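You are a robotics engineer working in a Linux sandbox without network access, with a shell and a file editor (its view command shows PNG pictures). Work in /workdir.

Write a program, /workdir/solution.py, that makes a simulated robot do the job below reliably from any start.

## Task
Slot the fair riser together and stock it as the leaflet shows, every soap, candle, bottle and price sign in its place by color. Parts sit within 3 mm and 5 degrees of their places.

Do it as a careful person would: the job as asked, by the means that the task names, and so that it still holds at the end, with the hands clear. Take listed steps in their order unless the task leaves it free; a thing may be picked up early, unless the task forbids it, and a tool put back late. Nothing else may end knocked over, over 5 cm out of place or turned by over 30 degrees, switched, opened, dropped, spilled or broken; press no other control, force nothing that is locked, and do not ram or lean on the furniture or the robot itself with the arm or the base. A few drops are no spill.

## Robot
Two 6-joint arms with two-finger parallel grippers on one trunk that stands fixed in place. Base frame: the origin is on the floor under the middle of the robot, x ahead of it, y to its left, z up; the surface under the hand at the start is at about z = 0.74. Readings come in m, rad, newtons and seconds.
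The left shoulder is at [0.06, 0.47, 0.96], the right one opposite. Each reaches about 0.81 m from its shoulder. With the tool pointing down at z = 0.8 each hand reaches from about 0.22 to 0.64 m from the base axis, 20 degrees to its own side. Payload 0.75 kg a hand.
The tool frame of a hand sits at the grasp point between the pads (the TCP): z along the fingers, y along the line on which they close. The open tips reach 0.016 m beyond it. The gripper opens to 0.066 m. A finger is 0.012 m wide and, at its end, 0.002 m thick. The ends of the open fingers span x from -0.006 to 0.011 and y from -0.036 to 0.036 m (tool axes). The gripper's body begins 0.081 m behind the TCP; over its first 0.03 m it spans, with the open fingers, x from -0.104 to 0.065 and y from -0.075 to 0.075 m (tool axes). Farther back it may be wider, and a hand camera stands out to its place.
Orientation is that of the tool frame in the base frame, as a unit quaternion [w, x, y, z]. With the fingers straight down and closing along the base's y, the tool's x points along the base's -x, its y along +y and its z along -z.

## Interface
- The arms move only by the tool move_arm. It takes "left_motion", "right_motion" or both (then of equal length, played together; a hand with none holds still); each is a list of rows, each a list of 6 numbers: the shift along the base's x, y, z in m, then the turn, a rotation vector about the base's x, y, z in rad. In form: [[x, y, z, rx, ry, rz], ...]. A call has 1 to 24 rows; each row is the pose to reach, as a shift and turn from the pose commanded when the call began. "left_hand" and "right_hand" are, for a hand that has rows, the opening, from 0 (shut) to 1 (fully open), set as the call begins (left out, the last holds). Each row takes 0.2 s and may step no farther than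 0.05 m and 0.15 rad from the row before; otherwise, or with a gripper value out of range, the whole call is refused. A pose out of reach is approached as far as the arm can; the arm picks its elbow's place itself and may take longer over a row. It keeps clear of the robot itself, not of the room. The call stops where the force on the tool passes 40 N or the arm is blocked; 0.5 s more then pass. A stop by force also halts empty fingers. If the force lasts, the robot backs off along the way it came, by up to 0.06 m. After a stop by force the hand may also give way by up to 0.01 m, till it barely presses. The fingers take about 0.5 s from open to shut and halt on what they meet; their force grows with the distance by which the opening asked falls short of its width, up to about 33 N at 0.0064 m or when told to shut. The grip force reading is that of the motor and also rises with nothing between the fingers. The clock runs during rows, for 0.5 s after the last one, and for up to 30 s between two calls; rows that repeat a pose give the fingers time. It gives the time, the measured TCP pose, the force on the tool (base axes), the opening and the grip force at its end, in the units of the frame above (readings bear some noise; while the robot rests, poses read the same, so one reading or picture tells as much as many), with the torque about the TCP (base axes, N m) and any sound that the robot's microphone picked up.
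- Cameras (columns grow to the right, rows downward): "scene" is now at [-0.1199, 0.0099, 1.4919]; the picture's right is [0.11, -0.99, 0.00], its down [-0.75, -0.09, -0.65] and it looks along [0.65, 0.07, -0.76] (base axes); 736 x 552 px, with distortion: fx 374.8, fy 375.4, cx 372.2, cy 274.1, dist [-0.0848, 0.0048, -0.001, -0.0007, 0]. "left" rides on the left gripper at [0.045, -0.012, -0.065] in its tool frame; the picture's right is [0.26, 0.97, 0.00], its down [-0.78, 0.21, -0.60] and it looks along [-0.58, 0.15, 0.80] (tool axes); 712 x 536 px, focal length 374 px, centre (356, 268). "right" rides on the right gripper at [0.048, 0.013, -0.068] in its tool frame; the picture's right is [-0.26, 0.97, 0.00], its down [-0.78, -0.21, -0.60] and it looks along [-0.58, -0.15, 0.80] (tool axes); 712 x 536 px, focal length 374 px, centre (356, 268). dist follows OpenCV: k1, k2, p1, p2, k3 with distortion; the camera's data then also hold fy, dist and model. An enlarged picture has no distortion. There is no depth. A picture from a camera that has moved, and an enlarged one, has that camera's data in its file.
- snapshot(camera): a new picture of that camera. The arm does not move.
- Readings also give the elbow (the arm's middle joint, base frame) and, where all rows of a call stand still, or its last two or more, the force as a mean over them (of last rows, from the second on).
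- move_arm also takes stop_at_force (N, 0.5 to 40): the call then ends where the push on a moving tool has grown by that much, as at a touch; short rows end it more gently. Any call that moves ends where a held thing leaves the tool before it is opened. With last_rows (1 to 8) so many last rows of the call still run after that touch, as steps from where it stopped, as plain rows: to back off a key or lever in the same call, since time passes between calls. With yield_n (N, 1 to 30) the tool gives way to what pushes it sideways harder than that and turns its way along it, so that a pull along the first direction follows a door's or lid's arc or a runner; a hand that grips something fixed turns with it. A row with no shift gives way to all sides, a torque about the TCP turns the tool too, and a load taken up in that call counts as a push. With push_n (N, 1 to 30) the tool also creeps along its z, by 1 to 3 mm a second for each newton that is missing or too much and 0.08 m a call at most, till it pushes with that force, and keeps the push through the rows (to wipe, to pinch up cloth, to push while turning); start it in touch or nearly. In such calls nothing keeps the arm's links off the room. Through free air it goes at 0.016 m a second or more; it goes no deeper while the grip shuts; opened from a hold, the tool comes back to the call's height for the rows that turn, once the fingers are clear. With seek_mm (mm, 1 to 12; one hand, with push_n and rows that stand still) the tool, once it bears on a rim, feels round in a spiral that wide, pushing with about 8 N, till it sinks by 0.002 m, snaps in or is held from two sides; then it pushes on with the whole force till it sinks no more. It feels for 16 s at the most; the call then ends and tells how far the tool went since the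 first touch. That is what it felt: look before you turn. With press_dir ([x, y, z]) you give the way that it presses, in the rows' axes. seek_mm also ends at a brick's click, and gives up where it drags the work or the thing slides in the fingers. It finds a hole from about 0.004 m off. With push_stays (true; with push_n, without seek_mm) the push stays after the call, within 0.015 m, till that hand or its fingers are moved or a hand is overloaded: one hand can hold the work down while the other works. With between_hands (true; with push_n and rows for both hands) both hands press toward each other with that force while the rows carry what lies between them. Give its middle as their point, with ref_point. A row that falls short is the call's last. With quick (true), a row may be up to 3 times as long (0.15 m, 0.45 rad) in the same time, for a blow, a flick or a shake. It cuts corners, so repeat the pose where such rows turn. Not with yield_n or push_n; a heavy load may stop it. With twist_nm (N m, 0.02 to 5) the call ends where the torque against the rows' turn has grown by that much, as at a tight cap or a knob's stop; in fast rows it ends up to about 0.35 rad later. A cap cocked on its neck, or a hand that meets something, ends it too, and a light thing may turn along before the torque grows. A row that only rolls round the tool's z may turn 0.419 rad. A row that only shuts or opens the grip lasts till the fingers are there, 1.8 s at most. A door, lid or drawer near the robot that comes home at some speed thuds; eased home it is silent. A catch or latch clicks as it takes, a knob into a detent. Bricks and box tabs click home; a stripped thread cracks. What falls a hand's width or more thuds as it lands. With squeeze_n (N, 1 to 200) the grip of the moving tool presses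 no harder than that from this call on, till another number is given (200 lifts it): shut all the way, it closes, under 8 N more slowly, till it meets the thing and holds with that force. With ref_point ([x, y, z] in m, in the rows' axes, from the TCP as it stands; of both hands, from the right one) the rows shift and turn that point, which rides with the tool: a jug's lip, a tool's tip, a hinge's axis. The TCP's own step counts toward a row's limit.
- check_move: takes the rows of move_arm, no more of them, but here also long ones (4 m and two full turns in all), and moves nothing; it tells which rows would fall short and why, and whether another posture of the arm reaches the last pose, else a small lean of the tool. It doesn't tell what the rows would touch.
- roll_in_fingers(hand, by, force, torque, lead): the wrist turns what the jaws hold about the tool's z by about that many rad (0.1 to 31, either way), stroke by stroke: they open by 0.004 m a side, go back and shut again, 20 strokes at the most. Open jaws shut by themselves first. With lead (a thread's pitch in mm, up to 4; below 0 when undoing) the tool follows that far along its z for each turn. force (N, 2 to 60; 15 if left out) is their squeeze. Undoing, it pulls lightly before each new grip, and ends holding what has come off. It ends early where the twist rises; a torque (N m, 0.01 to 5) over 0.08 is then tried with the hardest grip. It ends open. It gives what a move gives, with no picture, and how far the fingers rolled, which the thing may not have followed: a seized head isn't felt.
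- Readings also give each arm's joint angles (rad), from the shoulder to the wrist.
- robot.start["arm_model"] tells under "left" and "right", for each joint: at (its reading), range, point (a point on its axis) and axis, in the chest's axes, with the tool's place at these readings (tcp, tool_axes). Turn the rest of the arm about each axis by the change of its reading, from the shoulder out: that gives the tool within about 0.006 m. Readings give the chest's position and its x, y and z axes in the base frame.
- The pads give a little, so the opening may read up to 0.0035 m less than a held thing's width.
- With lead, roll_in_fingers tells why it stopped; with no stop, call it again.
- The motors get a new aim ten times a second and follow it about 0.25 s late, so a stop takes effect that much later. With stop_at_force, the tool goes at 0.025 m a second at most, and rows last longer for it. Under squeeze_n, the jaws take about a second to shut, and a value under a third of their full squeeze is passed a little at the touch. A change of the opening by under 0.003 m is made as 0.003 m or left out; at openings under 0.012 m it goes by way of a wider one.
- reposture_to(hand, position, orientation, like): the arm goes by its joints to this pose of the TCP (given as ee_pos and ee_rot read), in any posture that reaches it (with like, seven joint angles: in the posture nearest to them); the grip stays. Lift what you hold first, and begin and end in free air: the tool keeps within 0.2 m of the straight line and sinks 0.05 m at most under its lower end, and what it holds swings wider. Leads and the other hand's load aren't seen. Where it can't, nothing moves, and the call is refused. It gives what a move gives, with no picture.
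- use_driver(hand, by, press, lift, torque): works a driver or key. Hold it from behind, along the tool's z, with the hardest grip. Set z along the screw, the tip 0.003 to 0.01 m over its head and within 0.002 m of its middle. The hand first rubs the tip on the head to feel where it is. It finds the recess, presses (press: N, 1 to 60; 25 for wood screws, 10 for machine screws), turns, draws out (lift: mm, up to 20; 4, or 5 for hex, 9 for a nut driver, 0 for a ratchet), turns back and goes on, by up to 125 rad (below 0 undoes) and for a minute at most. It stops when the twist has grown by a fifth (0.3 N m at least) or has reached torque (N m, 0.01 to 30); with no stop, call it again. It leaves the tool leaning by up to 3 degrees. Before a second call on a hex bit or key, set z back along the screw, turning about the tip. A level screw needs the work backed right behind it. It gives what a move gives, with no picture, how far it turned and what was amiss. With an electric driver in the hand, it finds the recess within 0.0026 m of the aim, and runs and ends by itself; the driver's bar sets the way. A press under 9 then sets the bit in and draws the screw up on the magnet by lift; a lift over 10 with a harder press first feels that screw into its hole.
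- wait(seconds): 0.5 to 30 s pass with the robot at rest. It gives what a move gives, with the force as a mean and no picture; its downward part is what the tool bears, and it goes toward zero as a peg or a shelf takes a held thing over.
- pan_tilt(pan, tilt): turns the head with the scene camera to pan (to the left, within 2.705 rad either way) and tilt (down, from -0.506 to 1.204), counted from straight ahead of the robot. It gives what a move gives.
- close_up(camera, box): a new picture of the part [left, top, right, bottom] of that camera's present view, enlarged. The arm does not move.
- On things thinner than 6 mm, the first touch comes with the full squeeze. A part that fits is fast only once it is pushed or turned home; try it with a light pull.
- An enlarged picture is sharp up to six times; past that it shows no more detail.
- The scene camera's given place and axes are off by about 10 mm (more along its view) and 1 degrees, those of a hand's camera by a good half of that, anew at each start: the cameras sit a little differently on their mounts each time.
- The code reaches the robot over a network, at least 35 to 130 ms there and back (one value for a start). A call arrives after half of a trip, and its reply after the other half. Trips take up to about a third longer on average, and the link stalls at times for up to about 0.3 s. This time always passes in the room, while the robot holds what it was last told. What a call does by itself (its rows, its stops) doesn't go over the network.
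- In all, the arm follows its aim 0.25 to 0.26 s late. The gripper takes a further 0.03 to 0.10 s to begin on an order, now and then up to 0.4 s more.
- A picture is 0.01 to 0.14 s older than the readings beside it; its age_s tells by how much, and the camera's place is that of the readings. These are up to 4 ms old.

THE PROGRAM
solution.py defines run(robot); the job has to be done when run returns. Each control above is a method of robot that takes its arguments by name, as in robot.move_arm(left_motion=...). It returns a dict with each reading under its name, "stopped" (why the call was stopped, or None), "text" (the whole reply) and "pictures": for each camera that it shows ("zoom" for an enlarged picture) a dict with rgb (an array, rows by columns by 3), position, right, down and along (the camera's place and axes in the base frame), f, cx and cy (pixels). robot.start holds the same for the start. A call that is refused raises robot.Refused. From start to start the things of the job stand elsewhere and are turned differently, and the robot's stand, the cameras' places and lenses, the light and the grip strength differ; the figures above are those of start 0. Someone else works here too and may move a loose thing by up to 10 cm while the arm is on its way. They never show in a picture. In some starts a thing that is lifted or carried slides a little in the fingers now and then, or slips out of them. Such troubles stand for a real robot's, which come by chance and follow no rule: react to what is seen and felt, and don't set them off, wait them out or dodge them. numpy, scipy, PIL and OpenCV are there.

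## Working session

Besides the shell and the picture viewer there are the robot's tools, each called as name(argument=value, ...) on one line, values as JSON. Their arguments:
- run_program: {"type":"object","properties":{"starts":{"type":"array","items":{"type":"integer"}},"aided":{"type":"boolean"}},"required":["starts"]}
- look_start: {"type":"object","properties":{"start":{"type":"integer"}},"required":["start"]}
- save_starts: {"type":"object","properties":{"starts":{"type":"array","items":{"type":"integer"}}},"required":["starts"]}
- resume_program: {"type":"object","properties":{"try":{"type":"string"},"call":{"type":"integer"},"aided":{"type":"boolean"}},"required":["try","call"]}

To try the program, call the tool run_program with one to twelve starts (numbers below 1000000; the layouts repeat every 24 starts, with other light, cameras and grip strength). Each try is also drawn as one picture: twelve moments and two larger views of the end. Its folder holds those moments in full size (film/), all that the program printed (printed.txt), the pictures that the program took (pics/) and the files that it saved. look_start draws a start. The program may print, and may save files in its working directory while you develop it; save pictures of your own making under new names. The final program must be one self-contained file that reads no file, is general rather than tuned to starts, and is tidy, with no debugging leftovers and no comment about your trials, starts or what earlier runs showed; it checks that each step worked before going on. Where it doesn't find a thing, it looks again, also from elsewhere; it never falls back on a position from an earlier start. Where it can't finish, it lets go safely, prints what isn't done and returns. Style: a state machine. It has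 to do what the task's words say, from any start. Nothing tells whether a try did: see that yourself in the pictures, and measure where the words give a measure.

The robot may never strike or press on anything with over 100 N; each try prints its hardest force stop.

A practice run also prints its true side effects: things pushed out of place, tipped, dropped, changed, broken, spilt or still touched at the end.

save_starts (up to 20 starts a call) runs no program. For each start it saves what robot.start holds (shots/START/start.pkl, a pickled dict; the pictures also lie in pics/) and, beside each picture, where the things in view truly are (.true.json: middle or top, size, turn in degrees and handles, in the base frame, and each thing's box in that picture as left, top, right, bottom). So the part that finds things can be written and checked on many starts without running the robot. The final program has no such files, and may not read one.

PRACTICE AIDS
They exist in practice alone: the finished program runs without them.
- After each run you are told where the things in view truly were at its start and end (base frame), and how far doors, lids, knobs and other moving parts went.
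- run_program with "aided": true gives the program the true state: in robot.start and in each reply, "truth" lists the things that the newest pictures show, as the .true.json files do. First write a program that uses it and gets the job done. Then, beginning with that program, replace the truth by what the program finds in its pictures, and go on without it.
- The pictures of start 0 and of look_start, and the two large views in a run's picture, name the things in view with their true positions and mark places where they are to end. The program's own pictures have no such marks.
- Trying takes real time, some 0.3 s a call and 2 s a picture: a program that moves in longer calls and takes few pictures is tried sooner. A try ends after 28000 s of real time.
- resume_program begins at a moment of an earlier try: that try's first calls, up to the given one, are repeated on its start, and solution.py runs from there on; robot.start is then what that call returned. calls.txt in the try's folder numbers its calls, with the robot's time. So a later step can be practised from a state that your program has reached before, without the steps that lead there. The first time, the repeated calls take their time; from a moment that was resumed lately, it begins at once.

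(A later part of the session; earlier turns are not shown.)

```bash
cd /workdir/dev; cat src/j_job.py
```

```text
# ---------------------------------------------------------------- the job

MOST_SETBACKS, MOST_MISSES = 14, 8
HOVER = 3 * MM
SEARCH_SPOTS = [(x, y) for x in (-140, 40, 170) for y in (-420, -210, 0, 210, 420)]


def misfit(thing, goal):
    """How far the thing's feet lie sideways from where the goal would put them."""
    feet = thing.shape.feet
    return abs((apply(thing.pose, feet) - apply(goal, feet))[:, :2]).max()


def doubt_about(thing, pivot, axes, covariance):
    """The covariance about the thing's centre of a motion that is given about a pivot and in other axes."""
    lever = np.eye(6)
    lever[:3, 3:] = np.cross(thing.centre - pivot, np.eye(3))
    change = lever @ np.kron(np.eye(2), axes)
    return change @ covariance @ change.T


def grip_doubt(arm, shift, tilt):
    """The doubt about a held thing, which can slide and turn between the pads but hardly otherwise."""
    return doubt_about(arm.load, apply(arm.pose, PINCH_POINT), arm.pose[:3, :3], doubt((shift, 0.5, shift), (1.2, tilt, 1.2)))


def round_about(point, reach):
    return point + corners(-1, 1, -1, 1, -0.5, 0.5) * reach


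class Job:
    """The state machine: each state does one step, checks it, and returns the next state."""

    def __init__(self, robot):
        self.rig = Rig(robot)
        self.workplace = Workplace(self.rig)
        self.planner = Planner(self.workplace)
        self.thing = self.arm = self.hold = self.seating = self.goal = None
        self.setbacks, self.misses = Counter(), 0

    def run(self, state):
        while state:
            try:
                state = self.enter(state)
            except Setback as setback:
                print(f"{state.__name__}: {setback}")
                self.setbacks[self.thing] += 1
                state = self.recover if self.setbacks[self.thing] < MOST_SETBACKS + 4 else self.report

    def enter(self, state):
        return state()

    # ---- moves and looks that the states share

    def travel(self, arm, q):
        if abs(q - arm.q).max() > 0.04:
            arm.follow(self.planner.find_path(arm, q))

    def park(self, arm):
        q = solve_joints(arm.side, PARKED[arm.side])
        self.travel(arm, q)
        if arm.adrift:
            arm.jump(q)

    def let_go(self, arm):
        """Opens the fingers a little and draws them back."""
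        arm.hold(None)
        arm.set_opening(arm.opening + RELEASE_SPARE + 2 * MM)
        for share in (1, 0.7, 0.4):
            if arm.reaches(backed(arm.pose, STAND_OFF * share)):
                return arm.glide(backed(arm.pose, STAND_OFF * share), pace=0.35, rest=0, learning=0)

    def lift(self, arm, height):
        arm.glide(shifted(arm.pose, UP * height), pace=0.3, rest=0, learning=0)

    def look_from(self, arm, points, distance):
        """Takes the arm's camera to where it sees the points; None if it can't get there."""
        q = self.planner.choose_viewpoint(arm, points, distance)
        if q is None:
            return None
        self.park(self.rig.other(arm))
        self.travel(arm, q)
        if arm.opening < FULL_OPENING - 3 * MM:
            arm.set_opening(FULL_OPENING)
        return self.rig.view(arm=arm)

    def look_at_seat(self):
        """Finds how the thing lies to its seat; returns the views, or None if they don't show it."""
        thing, workplace = self.thing, self.workplace
        points = np.vstack([round_about(point, 0.025) for point in (*thing.box, *apply(workplace.seat_of(thing), thing.shape.box))])
        views = [self.rig.view(points), self.rig.view(arm=self.arm)]
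        bearers = [bearer for bearer in workplace.bearers(thing) if bearer is not workplace.base]
        return workplace.observe(views, [thing] + bearers) and views

    def measure_load(self):
        views = self.look_at_seat()
        if not views:
            raise Setback(f"the {self.thing.name} is not seen in the hand")
        return views

    def expect_jolt(self):
        """Widens the doubt about the base and about what holds the thing, which a touch may have shifted."""
        base = self.workplace.base
        base.doubt = base.doubt + doubt((1.2, 1.2, 0), (0, 0, 0.3))
        for bearer in self.workplace.bearers(self.thing):
            if bearer is not base:
                sway = doubt((0.4, 0.4, 0.1), (0.7 if bearer in self.workplace.sides else 0.1, 0.1, 0.15))
                bearer.doubt = doubt_about(bearer, bearer.pose[:3, 3], bearer.pose[:3, :3], sway)

    # ---- states: finding out what is to be done

    def survey(self):
        for arm in self.rig.arms:
            arm.jump(solve_joints(arm.side, PARKED[arm.side]))
        self.rig.turn_head(0.1, 0.88)
        view = self.workplace.panorama()
        self.workplace.find_bench(view)
        self.workplace.seek(view, self.workplace.things)
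        return self.calibrate

    def calibrate(self):
        """Each hand looks over its half of the table, which shows its arm's flaws and what the head can't see."""
        workplace = self.workplace
        for arm, spots in zip(self.rig.arms, (((-150, 60), (0, 330)), ((0, -190), (30, -400)))):
            for spot in (None, *spots):
                if spot:
                    view = self.look_from(arm, round_about((workplace.bench.pose @ place(*spot, 25))[:3, 3], 0.05), 0.27)
                else:
                    view = self.rig.view(arm=arm)
                if view and workplace.observe([view]):
                    workplace.seek(view, [thing for thing in workplace.things if thing.mark < SURE_MARK])
                    for thing in workplace.known():
                        workplace.read_lettering([view], thing)
        workplace.base.seated = True
        return self.review

    def review(self):
        """With the hands clear, checks that everything is where it was left."""
        for arm in self.rig.arms:
            self.park(arm)
        view = self.workplace.panorama()
        self.workplace.observe([view])
        self.workplace.seek(view, self.workplace.things)
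        return self.choose

    def choose(self):
        due = [thing for thing in self.workplace.things if not thing.seated]
        if not due:
            return None
        thing = self.thing = min(due, key=lambda t: (t.step, self.setbacks[t] // 2))
        if self.setbacks[thing] >= MOST_SETBACKS:
            return self.report
        unsure = thing.mark < SURE_MARK or self.setbacks[thing] or self.workplace.is_home(thing, 20 * MM, 20 * DEG)
        return self.locate if unsure else self.plan

    def locate(self):
        """Looks for the thing with a hand's camera: where it was last seen, then all over the table."""
        thing, workplace = self.thing, self.workplace
        spots = [(workplace.bench.pose @ place(*spot, 20))[:3, 3] for spot in SEARCH_SPOTS]
        last_place = thing.last_place if thing.pose is None else thing.centre
        if last_place is not None:
            spots = [last_place] + sorted(spots, key=lambda spot: np.linalg.norm(spot - last_place))
        thing.mark = min(thing.mark, FAIR_MARK)
        for spot in spots:
            arms = sorted(self.rig.arms, key=lambda arm: np.linalg.norm(spot - SHOULDER[arm.side]))
            view = next(filter(None, (self.look_from(arm, round_about(spot, 0.04), 0.2 + thing.shape.radius / 2) for arm in arms)), None)
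            if view:
                workplace.observe([view])
                workplace.seek(view, [thing], enough=1)
                if thing.mark > (FAIR_MARK + SURE_MARK) / 2 and workplace.observe([view], [thing], scales=(1, 1)):
                    break
        if thing.mark < FAIR_MARK:
            raise Setback(f"the {thing.name} is not found")
        thing.seated = thing is workplace.base or workplace.is_home(thing)
        return self.review if thing.seated else self.plan

    # ---- states: taking the thing

    def plan(self):
        self.seating = self.planner.seating_holds(self.thing)
        _, self.arm, self.hold = self.planner.choose_pick(self.thing, self.seating)
        self.park(self.rig.other(self.arm))
        return self.approach

    def approach(self):
        """Brings the hand before the thing and checks with its camera where the thing is."""
        arm, thing, giver = self.arm, self.thing, self.rig.other(self.arm)
        self.travel(arm, arm.joints_for(backed(thing.pose @ self.hold.tools[0], STAND_OFF)))
        arm.set_opening(self.hold.openings(PICK_SPARE)[0])
        view, expected = self.rig.view(arm=arm), thing.pose
        if not giver.load:
            thing.doubt = thing.doubt + doubt((1.5, 1.5, 0.3), (0.2, 0.2, 1))
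        if not self.workplace.observe([view], [thing], 0.5):
            raise Setback(f"the {thing.name} is not where it was")
        if not giver.load and self.workplace.read_lettering([view], thing):
            return self.plan
        if (np.array(apart(thing.shape, expected, thing.pose)) > (8 * MM, 10 * DEG)).any():
            return self.approach if giver.load else self.plan
        return self.grasp

    def grasp(self):
        arm, thing, giver = self.arm, self.thing, self.rig.other(self.arm)
        tool = thing.pose @ self.hold.tools[0]
        arm.glide(backed(tool, STAND_OFF * 0.8), backed(tool, 0.022), rest=1)
        arm.glide(tool, pace=0.3, rest=1)
        arm.set_opening(0)
        if not -4 * MM < arm.opening - self.hold.widths[0] < 2.5 * MM:
            raise Setback(f"the fingers have missed the {thing.name}")
        grip = inverse(arm.pose) @ thing.pose
        pinch = apply(grip @ self.hold.tools[0], PINCH_POINT)
        squaring = pose(pinch * (1, 0, 1), align((grip @ self.hold.tools[0])[:3, 1], LEFT)) @ pose(-pinch)
        thing.pose, arm.width, self.misses = arm.pose @ squaring @ grip, arm.opening, 0
        arm.hold(thing)
        thing.doubt = grip_doubt(arm, 2, 2.5)
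        if giver.load:
            self.let_go(giver)
            self.park(giver)
        else:
            self.lift(arm, lift_of(thing))
        return self.route

    def route(self):
        """Takes the thing to its seat if this hold suits that, else to where it can be taken anew."""
        arm, thing = self.arm, self.thing
        held = Holds([inverse(arm.grip)], [arm.width], [0])
        costs = self.planner.seat_costs(arm, thing, held)[:, 0] + lever_cost(thing.shape, held.tools[0])
        best = (costs.min(), None, None)
        for least, _, transfer in self.planner.transfers(thing) * 3:
            if best[0] > least + 3:
                best = min(best, transfer(thing, arm, held, self.seating) or best, key=lambda option: option[0])
        if not np.isfinite(best[0]):
            raise Setback(f"no way to pass the {thing.name} on")
        _, self.hold, self.goal = best
        if self.goal is not None:
            return self.hand_over if self.hold else self.set_down
        thing.pose = thing.pose @ inverse(thing.shape.symmetries[costs.argmin()])
        arm.hold(thing)
        return self.bring

    def hand_over(self):
        self.travel(self.arm, self.arm.joints_for(self.goal @ inverse(self.arm.grip)))
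        self.arm = self.rig.other(self.arm)
        return self.approach

    def set_down(self):
        self.lower(self.goal @ inverse(self.arm.grip))
        self.thing.pose, self.thing.doubt = self.goal, doubt((2.5, 2.5, 0.5), (0.4, 0.4, 3))
        return self.plan

    def lower(self, tool):
        arm = self.arm
        self.travel(arm, arm.joints_for(shifted(tool, UP * 0.03)))
        arm.glide(shifted(tool, UP * 0.01), pace=0.3, rest=1)
        arm.nudge(UP * (tool[2, 3] - arm.pose[2, 3] - 2 * MM))
        self.let_go(arm)

    # ---- states: seating the thing

    def bring(self):
        arm, thing = self.arm, self.thing
        entry = shifted(self.workplace.seat_of(thing), self.planner.entry_of(thing))
        self.travel(arm, arm.joints_for(entry @ inverse(arm.grip)))
        thing.doubt = grip_doubt(arm, 2.5, 3)
        self.expect_jolt()
        if self.workplace.read_lettering(self.measure_load(), thing):
            arm.hold(thing)
            return self.route
        return self.align

    def align(self):
        """Holds the thing just over its seat till the cameras show it in line."""
        arm, thing, workplace = self.arm, self.thing, self.workplace
        for bearer in workplace.bearers(thing):
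            bearer.seated = bearer is workplace.base or workplace.is_home(bearer, 4 * MM, 2.5 * DEG)
        if not workplace.is_ready_for(thing):
            return self.put_away
        rise = UP * (thing.depth + HOVER) + RANDOM.normal(0, min(self.misses // 2, 3) * 0.3 * MM, 3) * (1, 1, 0)
        for look in range(3):
            goal = shifted(workplace.seat_of(thing), rise)
            for attempt in range(7):
                if look and misfit(thing, goal) < (0.45 + 0.05 * attempt) * MM:
                    break
                arm.settle(goal @ inverse(arm.grip), 0.4 if look or attempt else 0.7)
                if not look and attempt:
                    break
            if look and not attempt:
                break
            if look < 2:
                thing.doubt = thing.doubt + grip_doubt(arm, 0.5, 0.5) / 10
                self.measure_load()
        return self.insert

    def insert(self):
        arm, thing, workplace = self.arm, self.thing, self.workplace
        floor, top = workplace.seat_of(thing)[2, 3] + thing.drop, thing.pose[2, 3]
        heights, step = np.linspace(top, floor - 2 * MM, int((top - floor + 2 * MM) / 0.014) + 2, retstep=True)
        for height in heights[1:]:
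            arm.nudge(UP * step)
            if thing.pose[2, 3] > height + 5 * MM:
                break
        thing.doubt = grip_doubt(arm, 1.5, 2)
        self.expect_jolt()
        self.measure_load()
        feet = apply(thing.pose, thing.shape.feet) - apply(workplace.seat_of(thing), thing.shape.feet) - UP * thing.drop
        if abs(feet).max() < 3 * MM:
            return self.release
        self.lift(arm, workplace.seat_of(thing)[2, 3] + thing.depth + 12 * MM - thing.pose[2, 3])
        self.misses += 1
        if self.misses >= MOST_MISSES:
            raise Setback(f"the {thing.name} does not go in")
        thing.doubt = grip_doubt(arm, 1, 1.5)
        self.expect_jolt()
        self.measure_load()
        return self.align

    def release(self):
        thing, workplace = self.thing, self.workplace
        self.let_go(self.arm)
        thing.pose, thing.doubt = workplace.seat_of(thing), SEATED_DOUBT
        self.expect_jolt()
        thing.seated = bool(self.look_at_seat()) and workplace.is_home(thing)
        if not thing.seated:
            raise Setback(f"the {thing.name} has not stayed in its place")
        return self.review

    # ---- states: when something has gone wrong

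    def recover(self):
        """Sorts out what the hands hold, takes them clear, and starts the step afresh."""
        for arm in self.rig.arms:
            if arm.has_lost_load():
                arm.load.lose()
                arm.hold(None)
        holder = next((arm for arm in self.rig.arms if arm.load), None)
        for arm in self.rig.arms:
            cramped = arm.gaps(arm.q[None], arm.opening, self.workplace.obstacles(arm, but=arm.load), arm.load)[0] < 8 * MM
            if arm is not holder:
                if cramped or arm.load or arm.opening < 2 * MM:
                    self.let_go(arm)
                if holder:
                    self.park(arm)
        if not holder:
            return self.review if self.workplace.base.seated else self.survey
        self.arm, self.misses = holder, 0
        if holder.gaps(holder.q[None], holder.opening, self.workplace.obstacles(holder, but=holder.load), holder.load)[0] < 8 * MM:
            self.lift(holder, self.thing.depth + 15 * MM)
        if holder.adrift:
            holder.jump(holder.q)
        count = self.setbacks[self.thing]
        return self.put_away if count % 3 == 0 or count >= MOST_SETBACKS else self.route

    def put_away(self):
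        """Puts the held thing on the table, to take it afresh or to leave it."""
        tool = self.planner.choose_drop(self.arm)
        if tool is None:
            raise Setback(f"no room to put the {self.thing.name} down")
        self.lower(tool)
        return self.review

    def report(self):
        print("Not done:", ", ".join(thing.name for thing in self.workplace.things if not thing.seated))


def run(robot):
    job = Job(robot)
    job.run(job.survey)
```

```bash
cd /workdir/dev; cat src/a_geometry.py src/b_kinematics.py src/g_arm.py
```

```text
"""Slots the fair riser together and stocks it as the leaflet shows."""
import itertools
from collections import Counter
from functools import cache, cached_property, partial

import cv2
import numpy as np
from scipy.sparse.csgraph import shortest_path
from scipy.spatial import ConvexHull
from scipy.spatial.distance import cdist
from scipy.spatial.transform import Rotation

MM = 0.001
DEG = np.pi / 180
AHEAD, LEFT, UP = np.eye(3)


# ---------------------------------------------------------------- poses

def unit(v):
    v = np.asarray(v, float)
    return v / np.linalg.norm(v)


def turn(vector):
    return cv2.Rodrigues(np.asarray(vector, float).reshape(3, 1))[0]


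def turn_vector(rotation):
    return Rotation.from_matrix(rotation).as_rotvec()


def nearest_rotation(matrix):
    u, _, vt = np.linalg.svd(matrix)
    return u @ vt


def pose(position=(0, 0, 0), rotation=None):
    result = np.eye(4)
    result[:3, 3] = position
    if rotation is not None:
        result[:3, :3] = rotation
    return result


def place(x=0, y=0, z=0, yaw=0):
    """A pose from millimetres and degrees."""
    return pose(np.array([x, y, z]) * MM, turn(UP * yaw * DEG))


def frame(position, z_axis, y_axis):
    z = unit(z_axis)
    y = unit(y_axis - z * (z @ y_axis))
    return pose(position, np.array([np.cross(y, z), y, z]).T)


def inverse(p):
    return pose(-p[:3, :3].T @ p[:3, 3], p[:3, :3].T)


def apply(p, points):
    return np.asarray(points) @ p[:3, :3].T + p[:3, 3]


def shifted(p, shift):
    return pose(p[:3, 3] + shift, p[:3, :3])


def twist(change, pivot):
    """The motion that shifts `pivot` by change[:3] and turns about it by change[3:]."""
    rotation = turn(change[3:])
    return pose(pivot + change[:3] - rotation @ pivot, rotation)


def difference(a, b):
    """The shift and turn that lead from pose a to pose b."""
    return np.r_[b[:3, 3] - a[:3, 3], turn_vector(b[:3, :3] @ a[:3, :3].T)]


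def between(a, b, share):
    return twist(difference(a, b) * share, a[:3, 3]) @ a


def align(a, b):
    """The least rotation that takes direction a to direction b."""
    axis = np.cross(a, b)
    sine = np.linalg.norm(axis)
    return turn(axis / max(sine, 1e-9) * np.arctan2(sine, a @ b))


# ---------------------------------------------------------------- arm kinematics

MIRROR = {"left": -1.0, "right": 1.0}
SHOULDER = {"left": np.array([0.06, 0.47, 0.96]), "right": np.array([0.06, -0.47, 0.96])}
UPPER_ARM, ELBOW_SET, FOREARM, HAND = np.hypot(0.3, 0.06), np.arctan2(0.06, 0.3), 0.3, 0.1997
JOINT_LOW = np.array([-0.9, -1.2, 0.45, -2.3, 0.16, -2.98])
JOINT_HIGH = np.array([1.9, 1.17, 2.9, 2.3, 2.12, 2.98])


def about(axis, angle):
    """Rotation matrices about the x, y or z axis, for any array of angles."""
    angle = np.asarray(angle, float)
    i, j = (axis + 1) % 3, (axis + 2) % 3
    result = np.zeros(angle.shape + (3, 3))
    result[..., axis, axis] = 1
    result[..., i, i] = result[..., j, j] = np.cos(angle)
    result[..., j, i] = np.sin(angle)
    result[..., i, j] = -np.sin(angle)
    return result


def chain(side, q):
    """Tool pose, joint places and joint axes for joint angles of shape (..., 6)."""
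    s = MIRROR[side]
    waist = about(2, s * q[..., 0])
    fore = waist @ about(1, q[..., 1] + q[..., 2] - np.pi / 2)
    roll = fore @ about(0, s * q[..., 3])
    pitch = roll @ about(1, q[..., 4])
    elbow = SHOULDER[side] + UPPER_ARM * (waist @ about(1, q[..., 1] + ELBOW_SET))[..., 2]
    wrist = elbow + FOREARM * fore[..., 0]
    tool = np.zeros(q.shape[:-1] + (4, 4))
    tool[..., :3, :3] = pitch @ about(0, s * q[..., 5]) @ about(1, np.pi / 2)
    tool[..., :3, 3] = wrist + HAND * pitch[..., 0]
    tool[..., 3, 3] = 1
    shoulder = SHOULDER[side] + 0 * elbow
    places = np.stack([shoulder, shoulder, elbow, wrist, wrist, wrist], -2)
    axes = np.stack([s * waist[..., 2], waist[..., 1], waist[..., 1],
                     s * fore[..., 0], roll[..., 1], s * pitch[..., 0]], -2)
    return tool, places, axes


def forward(side, q):
    return chain(side, q)[0]


def solve_joints(side, tool):
    """Joint angles for tool poses of shape (..., 4, 4); beyond reach the elbow is straight."""
    s = MIRROR[side]
    d = tool[..., :3, 3] - HAND * tool[..., :3, 2] - SHOULDER[side]
    heading = np.arctan2(d[..., 1], d[..., 0])
    bend = np.arccos(np.clip(((d * d).sum(-1) - UPPER_ARM ** 2 - FOREARM ** 2)
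                             / (2 * UPPER_ARM * FOREARM), -1, 1))
    lean = (np.arctan2(np.hypot(d[..., 0], d[..., 1]), d[..., 2])
            - np.arctan2(FOREARM * np.sin(bend), UPPER_ARM + FOREARM * np.cos(bend)))
    fore = about(2, heading) @ about(1, lean + bend - np.pi / 2)
    m = fore.swapaxes(-1, -2) @ tool[..., :3, :3] @ about(1, -np.pi / 2)
    return np.stack([s * heading, lean - ELBOW_SET, bend + ELBOW_SET, s * np.arctan2(m[..., 1, 0], -m[..., 2, 0]),
                     np.arccos(np.clip(m[..., 0, 0], -1, 1)), s * np.arctan2(m[..., 0, 1], m[..., 0, 2])], -1)


def strain(q):
    """A cost that grows toward the joints' limits and is infinite beyond them."""
    room = np.minimum(q - JOINT_LOW, JOINT_HIGH - q)
    return np.where((room > 0).all(-1), 3 * np.exp(-room.clip(0) / 0.13).sum(-1) + q ** 2 @ (0, 0, 0, 0.08, 0, 0.04), np.inf)


def joint_drag(side, q):
    """How far the soft joints sag under gravity, and half the play that friction gives them."""
    tool, places, axes = chain(side, q)
    ends = np.array([places[3]] * 3 + [tool[:3, 3]] * 3)
    lever = (np.cross(ends - places, -UP) * axes).sum(1)
    sag = lever * [0, 0.042, 0.03, 0.04, 0.012, 0]
    play = np.array([0.0023, 0, 0.006, 0.0016, 0.0033, 0.0025]) + abs(lever) * [0, 0.028, 0, 0.01, 0.006, 0]
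    return sag, play


# ---------------------------------------------------------------- the robot

FULL_OPENING = 66 * MM
ROW_LIMITS = np.array([0.045, 0.135])
LEAST_STROKE = np.array([0.006, 0.01, 0.014, 0.014, 0.014, 0.01])


class Setback(Exception):
    """A step has not worked."""


def camera_pose(picture):
    axes = np.array([picture["right"], picture["down"], picture["along"]]).T
    return pose(picture["position"], nearest_rotation(axes))


def hand_bodies(side, tool, opening):
    return [Body("hand", HANDS[side], tool)] + [
        Body("finger", shape, tool @ pose(LEFT * sign * opening / 2)) for sign, shape in FINGERS.items()]


def hand_points(side, tools, openings):
    """The centres of the hand's spheres for many tool poses, and their radii."""
    spheres = HAND_SPHERES[side]
    local = spheres[:, :3] + np.multiply.outer(openings, np.outer(spheres[:, 4], LEFT))
    return local @ tools[:, :3, :3].swapaxes(1, 2) + tools[:, None, :3, 3], spheres[:, 3]


class Arm:
    """One arm: where its tool truly is, what it holds, and how to move it in spite of its soft joints."""

    def __init__(self, rig, side, start):
        self.rig, self.side = rig, side
        self.flaws = np.zeros(15)
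        self.flaw_doubt = np.diag(np.repeat([0.03, 0.015, 0.001, 0.01], [6, 3, 3, 3]) ** 2)
        self.aim, self.lean, self.bias = None, np.zeros(6), np.zeros(6)
        self.load = self.grip = self.width = None
        self.adrift = True
        self.read(start)
        self.mount = self.measure_mount(start["pictures"][side])

    def measure_mount(self, picture):
        """Where the camera sits on the hand, from how it sees the fingers."""
        view = View(picture, inverse(self.pose) @ camera_pose(picture))
        Fit([view], hand_bodies(self.side, np.eye(4), self.opening)[1:], [], [Unknown([view], view.eye, doubt(6, 0.6))])
        return view.pose

    def read(self, reply):
        rotation = Rotation.from_quat(np.roll(reply[self.side + "_ee_rot"], -1)).as_matrix()
        self.q = solve_joints(self.side, pose(reply[self.side + "_ee_pos"], rotation))
        self.opening = reply[self.side + "_gripper_width"]
        self.pose = self.tool_at(self.q)
        if self.load:
            self.load.move_to(self.pose @ self.grip)

    def tool_at(self, q, flaws=None):
        """The true tool pose; the flaws are offsets of the joints, of the shoulder and of the tool."""
        flaws = self.flaws if flaws is None else flaws
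        return pose(flaws[6:9]) @ forward(self.side, q + flaws[:6]) @ pose(flaws[9:12], turn(flaws[12:]))

    def joints_for(self, tool):
        bare = pose(-self.flaws[6:9]) @ tool @ inverse(pose(self.flaws[9:12], turn(self.flaws[12:])))
        return solve_joints(self.side, bare) - self.flaws[:6]

    def sensitivity(self):
        tool = self.tool_at(self.q)
        return np.array([difference(tool, self.tool_at(self.q, self.flaws + step)) for step in 1e-5 * np.eye(15)]).T / 1e-5

    def unknown(self, views):
        """The doubt about the tool's pose, shared by its camera's views and its load."""
        effect = self.sensitivity()
        members = [self] + [view for view in views if view.arm is self] + ([self.load] if self.load else [])
        return Unknown(members, self.pose[:3, 3], effect @ self.flaw_doubt @ effect.T + doubt(0.02, 0.005))

    def learn(self, unknown):
        """Updates the flaws from a fit that has moved the tool's pose."""
        gain = self.flaw_doubt @ self.sensitivity().T @ np.linalg.inv(unknown.prior)
        for _ in range(3):
            self.flaws = self.flaws + gain @ difference(self.tool_at(self.q), self.pose)
        self.flaw_doubt = self.flaw_doubt - gain @ (unknown.prior - unknown.covariance) @ gain.T
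        self.pose = self.tool_at(self.q)
        self.hold(self.load)

    def hold(self, thing):
        self.load, self.grip = thing, inverse(self.pose) @ thing.pose if thing else None

    def has_lost_load(self):
        return self.load is not None and self.opening < self.width - 3 * MM

    def bodies(self, q=None):
        q = self.q if q is None else q
        _, places, axes = chain(self.side, q + self.flaws[:6])
        shoulder, elbow, wrist = places[1:4] + self.flaws[6:9]
        return hand_bodies(self.side, self.tool_at(q), self.opening) + [
            Body("forearm", FOREARM_SHAPE, frame(wrist, elbow - wrist, axes[4])),
            Body("upper arm", UPPER_ARM_SHAPE, frame(shoulder, elbow - shoulder, axes[1]))]

    def gaps(self, q, openings, bodies, load=None, enough=0.03):
        """How clear of the bodies, and of itself, the arm is in each of many postures."""
        tools = self.tool_at(q)
        points, radii = hand_points(self.side, tools, openings)
        places = chain(self.side, q + self.flaws[:6])[1] + self.flaws[6:9]
        forearm = places[:, 3:4] + (places[:, 2:3] - places[:, 3:4]) * FOREARM_SPHERES[:, :1] / FOREARM
        points, radii = np.hstack([points, forearm]), np.r_[radii, FOREARM_SPHERES[:, 1]]
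        own = [Body("hand", HANDS[self.side], np.eye(4))]
        if load:
            own.append(Body("load", load.shape, self.grip))
            probes = apply(self.grip, load.shape.probes) @ tools[:, :3, :3].swapaxes(1, 2) + tools[:, None, :3, 3]
            points, radii = np.hstack([points, probes]), np.r_[radii, np.full(probes.shape[1], 2 * MM)]
        folded = (forearm[:, 1:] - tools[:, None, :3, 3]) @ tools[:, :3, :3]
        return np.minimum(clearance(points, radii, bodies, enough),
                          clearance(folded, FOREARM_SPHERES[1:, 1] - 15 * MM, own, enough))

    def jump(self, q):
        """Goes to a posture through free air, after which the motors' aim is known."""
        sag, play = joint_drag(self.side, q)
        tool = forward(self.side, q - sag)
        self.rig.call("reposture_to", hand=self.side, position=tool[:3, 3].tolist(), like=np.insert(q, 2, 0).tolist(),
                      orientation=np.roll(Rotation.from_matrix(tool[:3, :3]).as_quat(), 1).tolist())
        self.aim, self.lean, self.adrift = q - sag, np.clip((q - self.q) / play, -1, 1), False
        self.bias = np.zeros(6)

    def rows_needed(self, a, b, pace):
        step = np.linalg.norm(difference(forward(self.side, a), forward(self.side, b)).reshape(2, 3), axis=1)
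        return int(max(*(step / ROW_LIMITS), abs(b - a).max() / 0.15) / pace) + 1

    def send(self, aims, **options):
        """Sends the motors' aims as rows; a stop is a setback."""
        rows, last = [], self.aim
        for aim in aims:
            count = self.rows_needed(last, aim, 1)
            rows, last = rows + list(np.linspace(last, aim, count + 1)[1:]), aim
        for batch in np.array_split(rows, (len(rows) - 1) // 24 + 1):
            origin = forward(self.side, self.aim)
            options[self.side + "_motion"] = [difference(origin, tool).tolist() for tool in forward(self.side, batch)]
            reply = self.rig.call("move_arm", **options)
            self.aim = batch[-1]
            if reply["stopped"]:
                self.aim, self.lean, self.adrift = self.q, np.zeros(6), True
                raise Setback(f"the {self.side} arm stopped: {reply['stopped']}")
            if self.has_lost_load():
                raise Setback(f"the {self.load.name} has slipped from the fingers")

    def follow(self, path, pace=0.9, rest=1, learning=0.5):
        """Moves through postures, aiming beyond them by the joints' sag and friction and by a learnt bias."""
        aims, q = [], self.q
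        travel = np.minimum(abs(np.diff([q, *path], axis=0)).sum(0), 0.6)
        self.flaw_doubt[range(6), range(6)] += (0.003 * travel) ** 2 + 0.0002 ** 2
        for goal in path:
            for step in np.linspace(q, goal, self.rows_needed(q, goal, pace) + 1)[1:]:
                sag, play = joint_drag(self.side, step)
                self.lean, q = np.clip(self.lean + (step - q) / 0.001, -1, 1), step
                aims.append(q - sag + play * self.lean + self.bias)
        self.send(aims + aims[-1:] * rest)
        self.bias = np.clip(self.bias + learning * (abs(self.lean) == 1) * (q - self.q), -0.03, 0.03)

    def reaches(self, tool):
        return np.isfinite(strain(self.joints_for(tool)))

    def glide(self, *tools, pace=0.4, rest=2, learning=0.5):
        """Moves the tool along straight lines."""
        path, start = [], self.pose
        for tool in tools:
            count = int(np.linalg.norm(tool[:3, 3] - start[:3, 3]) / (pace * ROW_LIMITS[0] * 0.95)) + 1
            path, start = path + [self.joints_for(between(start, tool, (i + 1) / count)) for i in range(count)], tool
        if (np.array(path) < JOINT_LOW - 0.05).any() or (np.array(path) > JOINT_HIGH + 0.05).any():
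            raise Setback(f"the {self.side} arm can't reach")
        self.follow(path, pace, rest, learning)

    def settle(self, tool, learning):
        """Rises and comes down to the pose with every joint sliding one way, which friction makes repeatable."""
        q = self.joints_for(tool)
        stroke = q - self.joints_for(shifted(tool, UP * 14 * MM))
        top = q - np.sign(stroke + 0.002) * np.maximum(abs(stroke), LEAST_STROKE)
        self.follow([top, top, q], 0.5, 2, learning)

    def nudge(self, shift):
        """Shifts the aim and leaves the joints leaning on their friction as they are."""
        self.send([self.aim + self.joints_for(shifted(self.pose, shift)) - self.q] * 3)

    def set_opening(self, opening):
        share = float(np.clip(opening / FULL_OPENING, 0, 1))
        self.send([self.aim] * 3, **{self.side + "_hand": share})


class Rig:
    """The robot: two arms and the cameras."""

    def __init__(self, robot):
        self.robot = robot
        self.lenses = robot.start["pictures"]
        self.head = camera_pose(self.lenses["scene"])
        self.deck = Body("deck", DECK_SHAPE, np.eye(4))
        self.arms = [Arm(self, side, robot.start) for side in MIRROR]

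    def call(self, name, **arguments):
        try:
            reply = getattr(self.robot, name)(**arguments)
        except self.robot.Refused as refusal:
            raise Setback(f"{name} was refused: {refusal}") from refusal
        if "left_ee_pos" in reply:
            for arm in self.arms:
                arm.read(reply)
        return reply

    def other(self, arm):
        return self.arms[arm is self.arms[0]]

    def bodies(self):
        return [self.deck] + [body for arm in self.arms for body in arm.bodies()]

    def turn_head(self, pan, tilt):
        self.call("pan_tilt", pan=pan, tilt=tilt)
        self.head = camera_pose(self.call("snapshot", camera="scene")["pictures"]["scene"])

    def view(self, points=None, arm=None):
        """A picture from the head or from an arm's camera, enlarged as far as it still holds the points."""
        name, eye = (arm.side, arm.pose @ arm.mount) if arm else ("scene", self.head)
        lens = self.lenses[name]
        size = np.array(lens["rgb"].shape[1::-1])
        pixels = np.array([(0, 0), size])
        if points is not None:
            seen = apply(inverse(eye), points)
            flat = seen[:, :2] / seen[:, 2:].clip(0.02)
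            flat *= 1 + lens.get("dist", [0])[0] * (flat ** 2).sum(1, keepdims=True).clip(0, 1.5)
            pixels = (flat * lens["f"] + (lens["cx"], lens["cy"])).clip(0, size)
        half = size / 2 * max(*(np.ptp(pixels, axis=0) / size), 1 / 6)
        middle = ((pixels.min(0) + pixels.max(0)) / 2).clip(half, size - half)
        picture = self.call("close_up", camera=name, box=np.r_[middle - half, middle + half].tolist())["pictures"]["zoom"]
        if not arm:
            return View(picture, self.head, self.bodies())
        screens = arm.bodies()[1:3] + self.other(arm).bodies() + [self.deck]
        return View(picture, arm.pose @ arm.mount, screens, arm)
```

```bash
cd /workdir/dev; cat src/d_parts.py src/h_workplace.py
```

```text
# ---------------------------------------------------------------- the kit and the workplace

TRAY_TOP = 0.749
POCKETS_X, POCKET_FLOOR, SIGN_X, SIGN_FLOOR = (-95, -31.8, 31.4), 7, 96, 3
STEPS = {"soap": (-63, 42), "candle": (1, 78), "bottle": (65, 114)}
COLOURS = {"soap": ("pink", "green", "purple"), "candle": ("yellow", "red", "teal"),
           "bottle": ("blue", "white", "orange")}
SIGN_COLOURS = {"bottle": "blue", "candle": "yellow", "soap": "pink"}
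RACK_SLOTS = [place(x, y) for x, y in ((-35, -190), (-35, -224), (-32, -260), (-32, -297))]
HOLDER_SLOTS = [place(x, -355, 2, -90) for x in (-187, -151, -115)]
HALF_TURNS = np.array([np.eye(4), place(yaw=180)])


def bench_shape():
    """The tray with its rack and sign holder, on the mat and the table."""
    shape = Shape()
    shape.block(-205, 134.5, -439.5, 439.5, -9, 0)
    shape.solid(-235, 570, -599, 602, -38, -9)
    shape.block(-201, -101.5, -383, -327, 0, 9.5)
    for x in (-85, 15):
        shape.block(x - 8, x + 8, -314, -175, 0, 20)
        shape.patch("walnut", (x - 6, x + 6, -220, -195, 20, 20), UP)
    shape.patch("walnut", (-195, -105, -382, -377, 10, 10), UP)
    shape.patch("mat", (150, 235, -120, 100, -9, -9), UP)
    shape.patch("mat", (-200, 130, 445, 465, -9, -9), UP)
    return shape


def room_shape():
    """The outlines of the table and the mat, and what stands round them: leaflet, cloth, door and walls."""
    shape = Shape()
    shape.rim(-235, 570, -598.5, 602.5, -9, hollow=False)
    shape.rim(-214.8, 244.3, -129.6, 470, -8.5, hollow=False)
    shape.solids.append(Solid([(x, y, z) for x, z in ((170, -9), (370, -9), (255, 300), (285, 300))
                               for y in (142, 580)]))
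    shape.solid(190, 450, -600, -390, -9, 15)
    shape.solid(-215, 700, -730, -668, -300, 1200)
    shape.solid(-160, 15, -670, -608, 240, 290)
    shape.solid(-900, 700, 645, 750, -300, 1200)
    shape.solid(-900, 700, 585, 650, 380, 800)
    shape.solid(570, 700, -730, 750, -300, 1200)
    return shape


def base_shape():
    shape = Shape()
    shape.block(-127.5, 127.5, -155, 155, 0, 14)
    shape.coat("cherry")
    for y in (-136, 136):
        shape.rim(-73.1, 68.1, y - 4.6, y + 4.6, 14)
        shape.patch("walnut", (-65, 60, y - 2, y + 2, 14, 14), UP)
    shape.lettering = (corners(-96, -78, -30, 30, 14, 14) * MM, UP)
    shape.bears_things = True
    return shape


def side_shape():
    top = [-125, 36, -114.6, 23, -107.4, 36]
    for x, z in STEPS.values():
        top += [x - 32, z, x - 12, z + 12, x + 12, z]
    shape = Shape()
    shape.plate(8, top + [97.3, 225, 107.4, 203, 114.6, 225, 125], [-125, 11, -72.5, 0, 67.5, 11, 125])
    shape.coat("sage")
    shape.set_feet(-72.5, 67.5)
    shape.pinch([(1, 0, 70), (20, 0, 62), (-20, 0, 62), (45, 0, 100), (45, 0, 80), (65, 0, 105), (85, 0, 100),
                 (111, 0, 100), (111, 0, 70), (111, 0, 40), (111, 0, 140), (-45, 0, 30), (30, 0, 25)], LEFT, 8)
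    shape.pinch([(111, 0, 128), (111, 0, 150)], AHEAD, 27.7, 1.5)
    shape.pinch([(-40, 0, 21), (-62, 0, 27)], UP, 54, 2)
    return shape


def shelf_shape(goods):
    shape = Shape()
    shape.block(-155, 155, -29, 29, 0, 12)
    for x in (-136, 136):
        shape.rim(x - 4.6, x + 4.6, -12.6, 12.6, 12)
    shape.rim(SIGN_X - 22, SIGN_X + 22, -3.1, 3.1, 12)
    for x, colour in zip(POCKETS_X, COLOURS[goods]):
        if goods == "soap":
            shape.rim(x - 24.1, x + 24.1, -11.1, 11.1, 12)
        else:
            shape.ring(x, 0, 12, 23.35 if goods == "candle" else 19.35, (90, 180))
        shape.ring(x, 0, POCKET_FLOOR + 0.25, 8.5, (90, 90), lift=6)
        shape.patch(colour, (x - 5, x + 5, -5, 5, POCKET_FLOOR, POCKET_FLOOR), UP)
    shape.pinch([(x, 0, z) for x in (0, -15, 15, -30, 30, -45, 45, -65, 65) for z in (10, 2)], LEFT, 58)
    shape.pinch([(x, 0, 10) for x in (-85, 85, -105, 105, -125, 125)], LEFT, 58)
    shape.pinch([(x, y, 6) for x in (0, -63, 63) for y in (-20, 20)], UP, 12, 2)
    shape.set_feet(-136, 136)
    shape.stands_alone = shape.bears_things = True
    return shape


def board_shape(paint, height, notch):
    """The rail or the header: a long board with two notches below."""
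    shape = Shape()
    shape.plate(6, [-155, height, 155], [-155, 0, -140.6, notch, -131.4, 0, 131.4, notch, 140.6, 0, 155])
    shape.coat(paint)
    shape.set_feet(-136, 136)
    along = (0, -20, 20, -40, 40, -70, 70)
    shape.pinch([(x, 0, z) for x in along for z in (height + 1, height - 7, 9)], LEFT, 6)
    shape.pinch([(x, 0, height / 2) for x in along], UP, height, 1)
    return shape


def rail_shape():
    shape = board_shape("coral", 26, 12.5)
    shape.symmetries = HALF_TURNS
    return shape


def header_shape():
    shape = board_shape("slate", 56, 20)
    shape.lettering = (corners(-75, 75, 3, 3, 20, 42) * MM, LEFT)
    return shape


def sign_shape(colour):
    shape = Shape()
    shape.plate(5, [-21, 40, 21], [-21, 0, 21], 0.7)
    shape.coat(colour)
    shape.set_feet(-21, 21)
    shape.pinch([(x, 0, z) for x in (0, -13, 13) for z in (32, 20, 8)], LEFT, 5)
    shape.pinch([(0, 0, 31), (0, 0, 22)], AHEAD, 42, 0.7)
    shape.pinch([(0, 0, 20)], UP, 40, 0.7)
    shape.lettering = (corners(-12, 12, -2.5, -2.5, 16, 30) * MM, -LEFT)
    return shape


def soap_shape(colour):
    shape = Shape()
    shape.block(-23, 23, -10, 10, 0, 42, chamfer=1)
    shape.coat(colour, lambda x, y, z: abs(z - 21) > 7)
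    shape.set_feet(-23, 23)
    upside_down = pose([0, 0, 0.042], about(0, np.pi))
    shape.symmetries = np.concatenate([HALF_TURNS, HALF_TURNS @ upside_down])
    shape.pinch([(0, 0, 21), (0, 0, 30), (-9, 0, 30), (9, 0, 30)], LEFT, 20)
    shape.pinch([(0, 0, 21), (0, 0, 30)], AHEAD, 46, 0.2)
    shape.pinch([(0, 0, 21)], UP, 42, 0.2)
    shape.stands_alone = True
    return shape


def candle_shape(colour):
    shape = Shape()
    shape.lathe([(0, 0, False), (21.2, 0, False), (22, 0.8, False), (22.1, 23.5, True), (22.1, 33.4, True),
                 (21.5, 34, False), (16, 34, True), (0, 34, False)])
    shape.drum((22.5, 0), (22.5, 34))
    shape.coat(colour, lambda x, y, z: (z < 21) | (np.hypot(x, y) < 13))
    shape.coat("tin", lambda x, y, z: (z > 33.9) & (np.hypot(x, y) > 16.5))
    shape.pinch([(0, 0, 17), (0, 0, 24)], LEFT, 44.4)
    shape.pinch([(0, 0, 17), (0, 10, 17)], UP, 34, 0.5)
    shape.stands_alone = True
    return shape


def bottle_shape(colour):
    shape = Shape()
    shape.lathe([(0, 0, False), (16.5, 0, False), (18, 1.5, False), (18, 41.5, False), (16, 45.5, False),
                 (13, 48.5, False), (11.9, 52, True), (12.5, 61.6, True), (0, 61.6, False)])
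    shape.drum((18.4, 0), (18.4, 42), (13, 49))
    shape.drum((12.3, 49), (12.7, 61.6))
    shape.coat(colour, lambda x, y, z: z < 47)
    shape.pinch([(0, 0, 33), (0, 0, 24), (0, 0, 11)], LEFT, 36)
    shape.stands_alone = True
    return shape


def hand_shape(side):
    """The gripper's body, its two cameras and the wrist, in the tool frame."""
    shape = Shape()
    shape.solid(-22, 22, -75, 75, -104, -81)
    shape.solid(-31, 31, -40, 40, -104, -81)
    shape.solid(-42, 14, -19, 19, -140, -104)
    shape.solid(-75, -40, -19, 19, -141, -120)
    shape.solid(-116, -68, -24, 24, -143, -102)
    shape.solid(31, 67, -17 + 12 * MIRROR[side], 17 + 12 * MIRROR[side], -102, -75)
    shape.drum((35, -200), (35, -140))
    return shape


def finger_shape(sign):
    """The finger on the tool's +y or -y side when shut, with the edges that the hand's camera sees."""
    shape = Shape()
    shape.solids.append(Solid([(x, sign * y, z) for z, x0, x1, y0, y1 in FINGER_SECTIONS
                               for x in (x0, x1) for y in (y0, y1)]))
    tip, heel, back = (7.97, 0.47, 16), (-1.92, 0.26, 15.65), (8.04, 2.27, 16)
    for a, b in ((back, (14.4, 15.29, -15)), (heel, (-16.14, 4.14, -25)), (tip, heel), (tip, (13.9, 3.82, -15))):
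        shape.line(np.multiply(a, (1, sign, 1)), np.multiply(b, (1, sign, 1)), AHEAD, -UP)
    return shape


def bare_shape(*bounds):
    shape = Shape()
    for each in bounds:
        shape.solid(*each)
    return shape


def hand_spheres(side):
    """Spheres that fill the hand: x, y, z, radius, and the share of the opening by which each moves along y."""
    rows = [(x, y, -92.5, 15, 0) for x in (-10, 10) for y in np.linspace(-62, 62, 7)]
    rows += [(x, y, -92.5, 15, 0) for x in (-19, 19) for y in (-27, 0, 27)]
    rows += [(x, y, -122, 24, 0) for x in (-98, -86) for y in (-7, 7)]
    rows += [(x, y + 12 * MIRROR[side], -88, 16, 0) for x in (43, 54) for y in (-4, 4)]
    rows += [(-14, 0, -122, 27, 0), (-55, 0, -130, 20, 0), (0, 0, -165, 40, 0), (0, 0, -200, 42, 0)]
    for z in (15, 10, 4, -4, -15, -27, -41, -56, -70):
        x0, x1, y0, y1 = (np.interp(z, FINGER_SECTIONS[:, 0], column) for column in FINGER_SECTIONS.T[1:])
        r = (y1 - y0) / 2
        rows += [(x, sign * (y0 + r), z, r, sign / 2) for x in np.linspace(x0 + r, x1 - r, 3) for sign in (-1, 1)]
    return np.array(rows) * (MM, MM, MM, MM, 1)


FINGER_SECTIONS = np.array([(-81, -21, 21, 9, 28), (-50, -27, 27, 7, 28), (-35, -21, 20, 5.5, 24),
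                            (-15, -13, 14.4, 3.6, 15.3), (16, -2, 8, 0.3, 2.3)])
HANDS = {side: hand_shape(side) for side in MIRROR}
HAND_SPHERES = {side: hand_spheres(side) for side in MIRROR}
FINGERS = {sign: finger_shape(sign) for sign in (-1, 1)}
FOREARM_SHAPE = bare_shape((-22, 22, -22, 22, -30, 200), (-45, 45, -45, 45, 180, 325), (-40, 40, -40, 40, -40, 70))
FOREARM_SPHERES = np.array([(60, 40), (100, 30), (135, 30), (170, 30), (220, 55), (290, 55)]) * MM
UPPER_ARM_SHAPE = bare_shape((-70, 25, -30, 30, -60, 310))
DECK_SHAPE = bare_shape((-300, 180, -610, 610, 500, 832))


# ---------------------------------------------------------------- what stands where

PARKED = {"left": frame([0.36, 0.40, 1.17], [0.35, -0.1, -1], LEFT),
          "right": frame([0.33, -0.27, 1.2], [0.35, 0.2, -1], LEFT)}
PANORAMA_FOCAL = 900
SURE_MARK, FAIR_MARK, LEAST_MARK = 0.3, 0.12, 0.06


class Thing(Body):
    """A part of the kit, due at a step of the leaflet, which belongs at `seat` in the frame of `support`.

    It may wait in one of `slots`. It enters `depth` millimetres and is let go `drop` millimetres short of that.
    """

    def __init__(self, step, name, shape, support=None, seat=None, depth=0, slots=(), drop=0):
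        super().__init__(name, shape)
        self.step, self.support, self.seat, self.slots = step, support, seat, slots
        self.depth, self.drop = depth * MM, drop * MM
        self.mark, self.last_place = 0, None
        self.seated = False

    def lose(self):
        if self.pose is not None:
            self.last_place = self.centre
        self.pose, self.mark, self.seated = None, 0, False


def kit():
    """The parts in the order of the leaflet's steps."""
    base = Thing(1, "base", base_shape())
    side = side_shape()
    things = [base] + [Thing(2, f"{name} side", side, base, place(0, y, 3), 11, RACK_SLOTS)
                       for name, y in (("left", 136), ("right", -136))]
    shelves = {goods: Thing(3, f"{goods} shelf", shelf_shape(goods), base, place(x, 0, z + 3, -90), 12)
               for goods, (x, z) in STEPS.items()}
    things += shelves.values()
    things.append(Thing(4, "header", header_shape(), base, place(111, 0, 186, 90), 42, RACK_SLOTS))
    things.append(Thing(4, "rail", rail_shape(), base, place(-111, 0, 14, 90), 25, RACK_SLOTS, drop=7))
    for step, goods, shape in ((5, "bottle", bottle_shape), (5, "candle", candle_shape), (6, "soap", soap_shape)):
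        things += [Thing(step, f"{colour} {goods}", shape(colour), shelves[goods], place(x, 0, POCKET_FLOOR), 5)
                   for colour, x in zip(COLOURS[goods], POCKETS_X)]
    return things + [Thing(7, f"{colour} sign", sign_shape(colour), shelves[goods], place(SIGN_X, 0, SIGN_FLOOR),
                           12 - SIGN_FLOOR, HOLDER_SLOTS) for goods, colour in SIGN_COLOURS.items()]


def apart(shape, a, b):
    """How far and by what angle two poses of a shape differ, symmetries aside."""
    turns = (inverse(a) @ b @ shape.symmetries)[:, :3, :3]
    cosines = turns[:, 2, 2] if len(shape.feet) == 1 else (np.trace(turns, 0, 1, 2) - 1) / 2
    return np.linalg.norm(apply(a, shape.centre) - apply(b, shape.centre)), np.arccos(min(cosines.max(), 1))


def lettering_vote(view, thing, bodies):
    """Above zero if the view shows the thing lettered and blank where it should be; below if the other way round."""
    if thing.shape.lettering is None:
        return 0
    area, normal = thing.shape.lettering
    spots = np.random.default_rng(0).uniform(area.min(0), area.max(0), (400, 3))
    vote = 0
    for sign, half_turn in zip((1, -1), HALF_TURNS):
        points, outward = apply(thing.pose @ half_turn, spots), (thing.pose @ half_turn)[:3, :3] @ normal
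        shown = view.shows(points + MM * outward, bodies)
        if shown.mean() > 0.6 and unit(view.eye - thing.centre) @ outward > 0.3:
            dark, light = np.percentile(sample(view.smooth, view.project(points[shown])[0][None]).mean(2), (4, 96))
            vote += sign * (1 - dark / light - 0.25)
    return vote


class Workplace:
    """The bench and the things on it, as the cameras have shown them."""

    def __init__(self, rig):
        self.rig = rig
        self.bench = Body("bench", bench_shape(), pose([0.5, 0.14, TRAY_TOP]))
        self.room = Body("room", room_shape(), self.bench.pose)
        self.things = kit()
        self.base, self.sides = self.things[0], self.things[1:3]

    def known(self, but=None):
        return [thing for thing in self.things if thing.pose is not None and thing is not but]

    def riser(self):
        return [self.base] + [thing for thing in self.things[1:] if thing.seated]

    def obstacles(self, arm, but=None):
        return self.known(but) + [self.bench, self.room, self.rig.deck] + self.rig.other(arm).bodies()

    def seat_of(self, thing):
        """Where the thing belongs; what spans the two sides is set by them."""
        seat = thing.support.pose @ thing.seat
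        if self.bearers(thing) is self.sides:
            left, right = (apply(side.pose, thing.seat[:3, 3] - UP * side.seat[2, 3]) for side in self.sides)
            seat = pose((left + right) / 2, align(self.base.pose[:3, 1], unit(left - right)) @ seat[:3, :3])
        return seat

    def is_home(self, thing, shift=2.5 * MM, angle=4 * DEG):
        if thing.pose is None or thing.support is None or not self.is_ready_for(thing):
            return False
        return (np.array(apart(thing.shape, thing.pose, self.seat_of(thing))) < (shift, angle)).all()

    def bearers(self, thing):
        """The parts that hold the thing when it is home."""
        return self.sides if thing.support is self.base and thing not in self.sides else [thing.support]

    def is_ready_for(self, thing):
        return all(bearer.seated for bearer in self.bearers(thing))

    def panorama(self):
        """The whole table, stitched from three enlarged pictures."""
        tiles = [self.rig.view(corners(0.2, 0.78, y - 0.2, y + 0.2, 0.74, 0.8)) for y in (0.58, 0.15, -0.28)]
        bounds = np.vstack([(np.array([(0, 0), tile.size]) - tile.centre) / tile.focal for tile in tiles])
        centre, size = -bounds.min(0) * PANORAMA_FOCAL, (np.ptp(bounds, axis=0) * PANORAMA_FOCAL).astype(int)
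        rgb = np.zeros((*size[::-1], 3), np.uint8)
        for tile in tiles:
            scale = PANORAMA_FOCAL / tile.focal
            cv2.warpAffine(tile.rgb, np.c_[scale * np.eye(2), centre - scale * tile.centre], size, rgb,
                           borderMode=cv2.BORDER_TRANSPARENT)
        picture = {"rgb": rgb, "f": PANORAMA_FOCAL, "cx": centre[0] + 0.5, "cy": centre[1] + 0.5}
        return View(picture, self.rig.head, self.rig.bodies())

    def find_bench(self, view):
        """Finds the tray with its rack, and from it the head camera's true pose."""
        finder, shape, given = Finder(view, self.bench, self.room, []), self.bench.shape, view.pose
        finder.prepare(shape, finder.covered(view.screens))
        x, y, yaw = finder.random.uniform((0.3, -0.2, -0.07), (0.7, 0.45, 0.07), (20000, 3)).T
        turns = about(2, yaw)
        guesses = finder.breed(shape, lambda _: TRAY_TOP + shape.box[:, 2].min(), turns, np.c_[x, y, 0 * x] + turns @ shape.centre)
        results, both = [], [self.bench, self.room]
        for guess in guesses[:3] * 2:
            self.bench.pose, self.room.pose, view.pose = guess, guess, given
            for shift in (12, 5):
                unknowns = [Unknown(bodies, guess[:3, 3], doubt((shift, shift, 0), (0, 0, shift * share)))
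                            for bodies, share in ((both, 0.25), ([self.room], 0.06))]
                fit = Fit([view], both, both, unknowns + [Unknown([view], view.eye, doubt(10, 0.9))], len(results))
            results.append((fit.score()[0], self.bench.pose, self.room.pose, view.pose))
        score, self.bench.pose, self.room.pose, view.pose = max(results, key=lambda result: result[0])
        if score < 0.3:
            raise Setback("the tray is not in view")
        self.rig.head = view.pose

    def seek(self, view, things, enough=SURE_MARK):
        """Checks the things as far as the view shows them, and searches it for those whose mark is not enough."""
        finder = Finder(view, self.bench, self.room, self.known())
        things = sorted(things, key=lambda t: (not t.shape.bears_things, -t.shape.radius.round(1), np.ptp(t.shape.box[:, 2])))
        guesses = {thing: [] if thing.pose is None else [thing.pose] for thing in things}
        for thing in things:
            others = self.known(but=thing)
            if thing.pose is not None and finder.paint_match(thing, others)[1] > 0.4:
                mark, found = finder.best_of(thing, [thing.pose], others)
                if mark < min(FAIR_MARK, thing.mark / 2) or apart(thing.shape, thing.pose, found.pose)[0] > 6 * MM:
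                    thing.lose()
        for thing in things:
            if thing.mark >= enough or thing.seated:
                continue
            others = self.known(but=thing)
            slots = [self.bench.pose @ slot for slot in thing.slots]
            guesses[thing] += [slot @ half_turn for slot in slots for half_turn in HALF_TURNS
                               if all(np.linalg.norm(slot[:3, 3] - other.pose[:3, 3]) > 15 * MM for other in others)]
            mark, found = finder.best_of(thing, guesses[thing], others)
            if mark < (FAIR_MARK if thing.slots else enough):
                mark, found = max((mark, found), finder.search(thing, others), key=lambda result: result[0])
            if mark > max(thing.mark, LEAST_MARK):
                thing.pose, thing.doubt, thing.mark = found.pose, found.doubt + doubt((2.5, 2.5, 0.5), (0.3, 0.3, 1)), mark
                if self.read_lettering([view], thing):
                    thing.pose = (finder.best_of(thing, [thing.pose], others)[1] or thing).pose

    def read_lettering(self, views, thing):
        """Turns what is known of the thing round if its lettering shows that it faces the other way."""
        wrong = sum(lettering_vote(view, thing, self.known(but=thing)) for view in views) < -0.08
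        if wrong:
            thing.pose = thing.pose @ HALF_TURNS[1]
        return wrong

    def observe(self, views, loose=(), least=0.45, scales=(1, 1, 2.5, 2.5, 5, 5)):
        """Fits the arms, the riser and the loose things to the views; None if the first of those doesn't match.

        Each further try allows the first loose thing to be farther off, by the scales.
        """
        loose = list(loose)
        arms = [arm for arm in self.rig.arms if arm.load in loose or any(view.arm is arm for view in views)]
        marks = [thing for thing in self.known() if thing in loose or thing.mark > SURE_MARK and thing.shape.radius > 0.1
                 and all(thing is not arm.load for arm in self.rig.arms)]
        for seed, scale in enumerate(scales):
            of_arms = [arm.unknown(views) for arm in arms]
            of_things = [Unknown(self.riser(), self.base.centre, self.base.doubt)] if self.base in marks else []
            of_things += [Unknown([thing], thing.centre, thing.doubt * (scale ** 2 if thing in loose[:1] else 1))
                          for thing in marks if thing is not self.base and (thing in loose or not thing.seated)]
            unknowns = of_arms + of_things + [Unknown([view], view.eye, doubt(1, 0.1)) for view in views if not view.arm]
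            before = {member: member.pose for unknown in unknowns for member in unknown.members}
            fit = Fit(views, marks + [self.bench], self.known() + [self.bench], unknowns, seed)
            if fit.score(*loose[:1])[0] >= least:
                for arm, unknown in zip(arms, of_arms):
                    arm.learn(unknown)
                for unknown in of_things:
                    unknown.members[0].doubt = unknown.covariance + doubt((0.2, 0.2, 0.05), (0.02, 0.02, 0.05))
                return fit
            for member, old_pose in before.items():
                member.pose = old_pose
        return None
```

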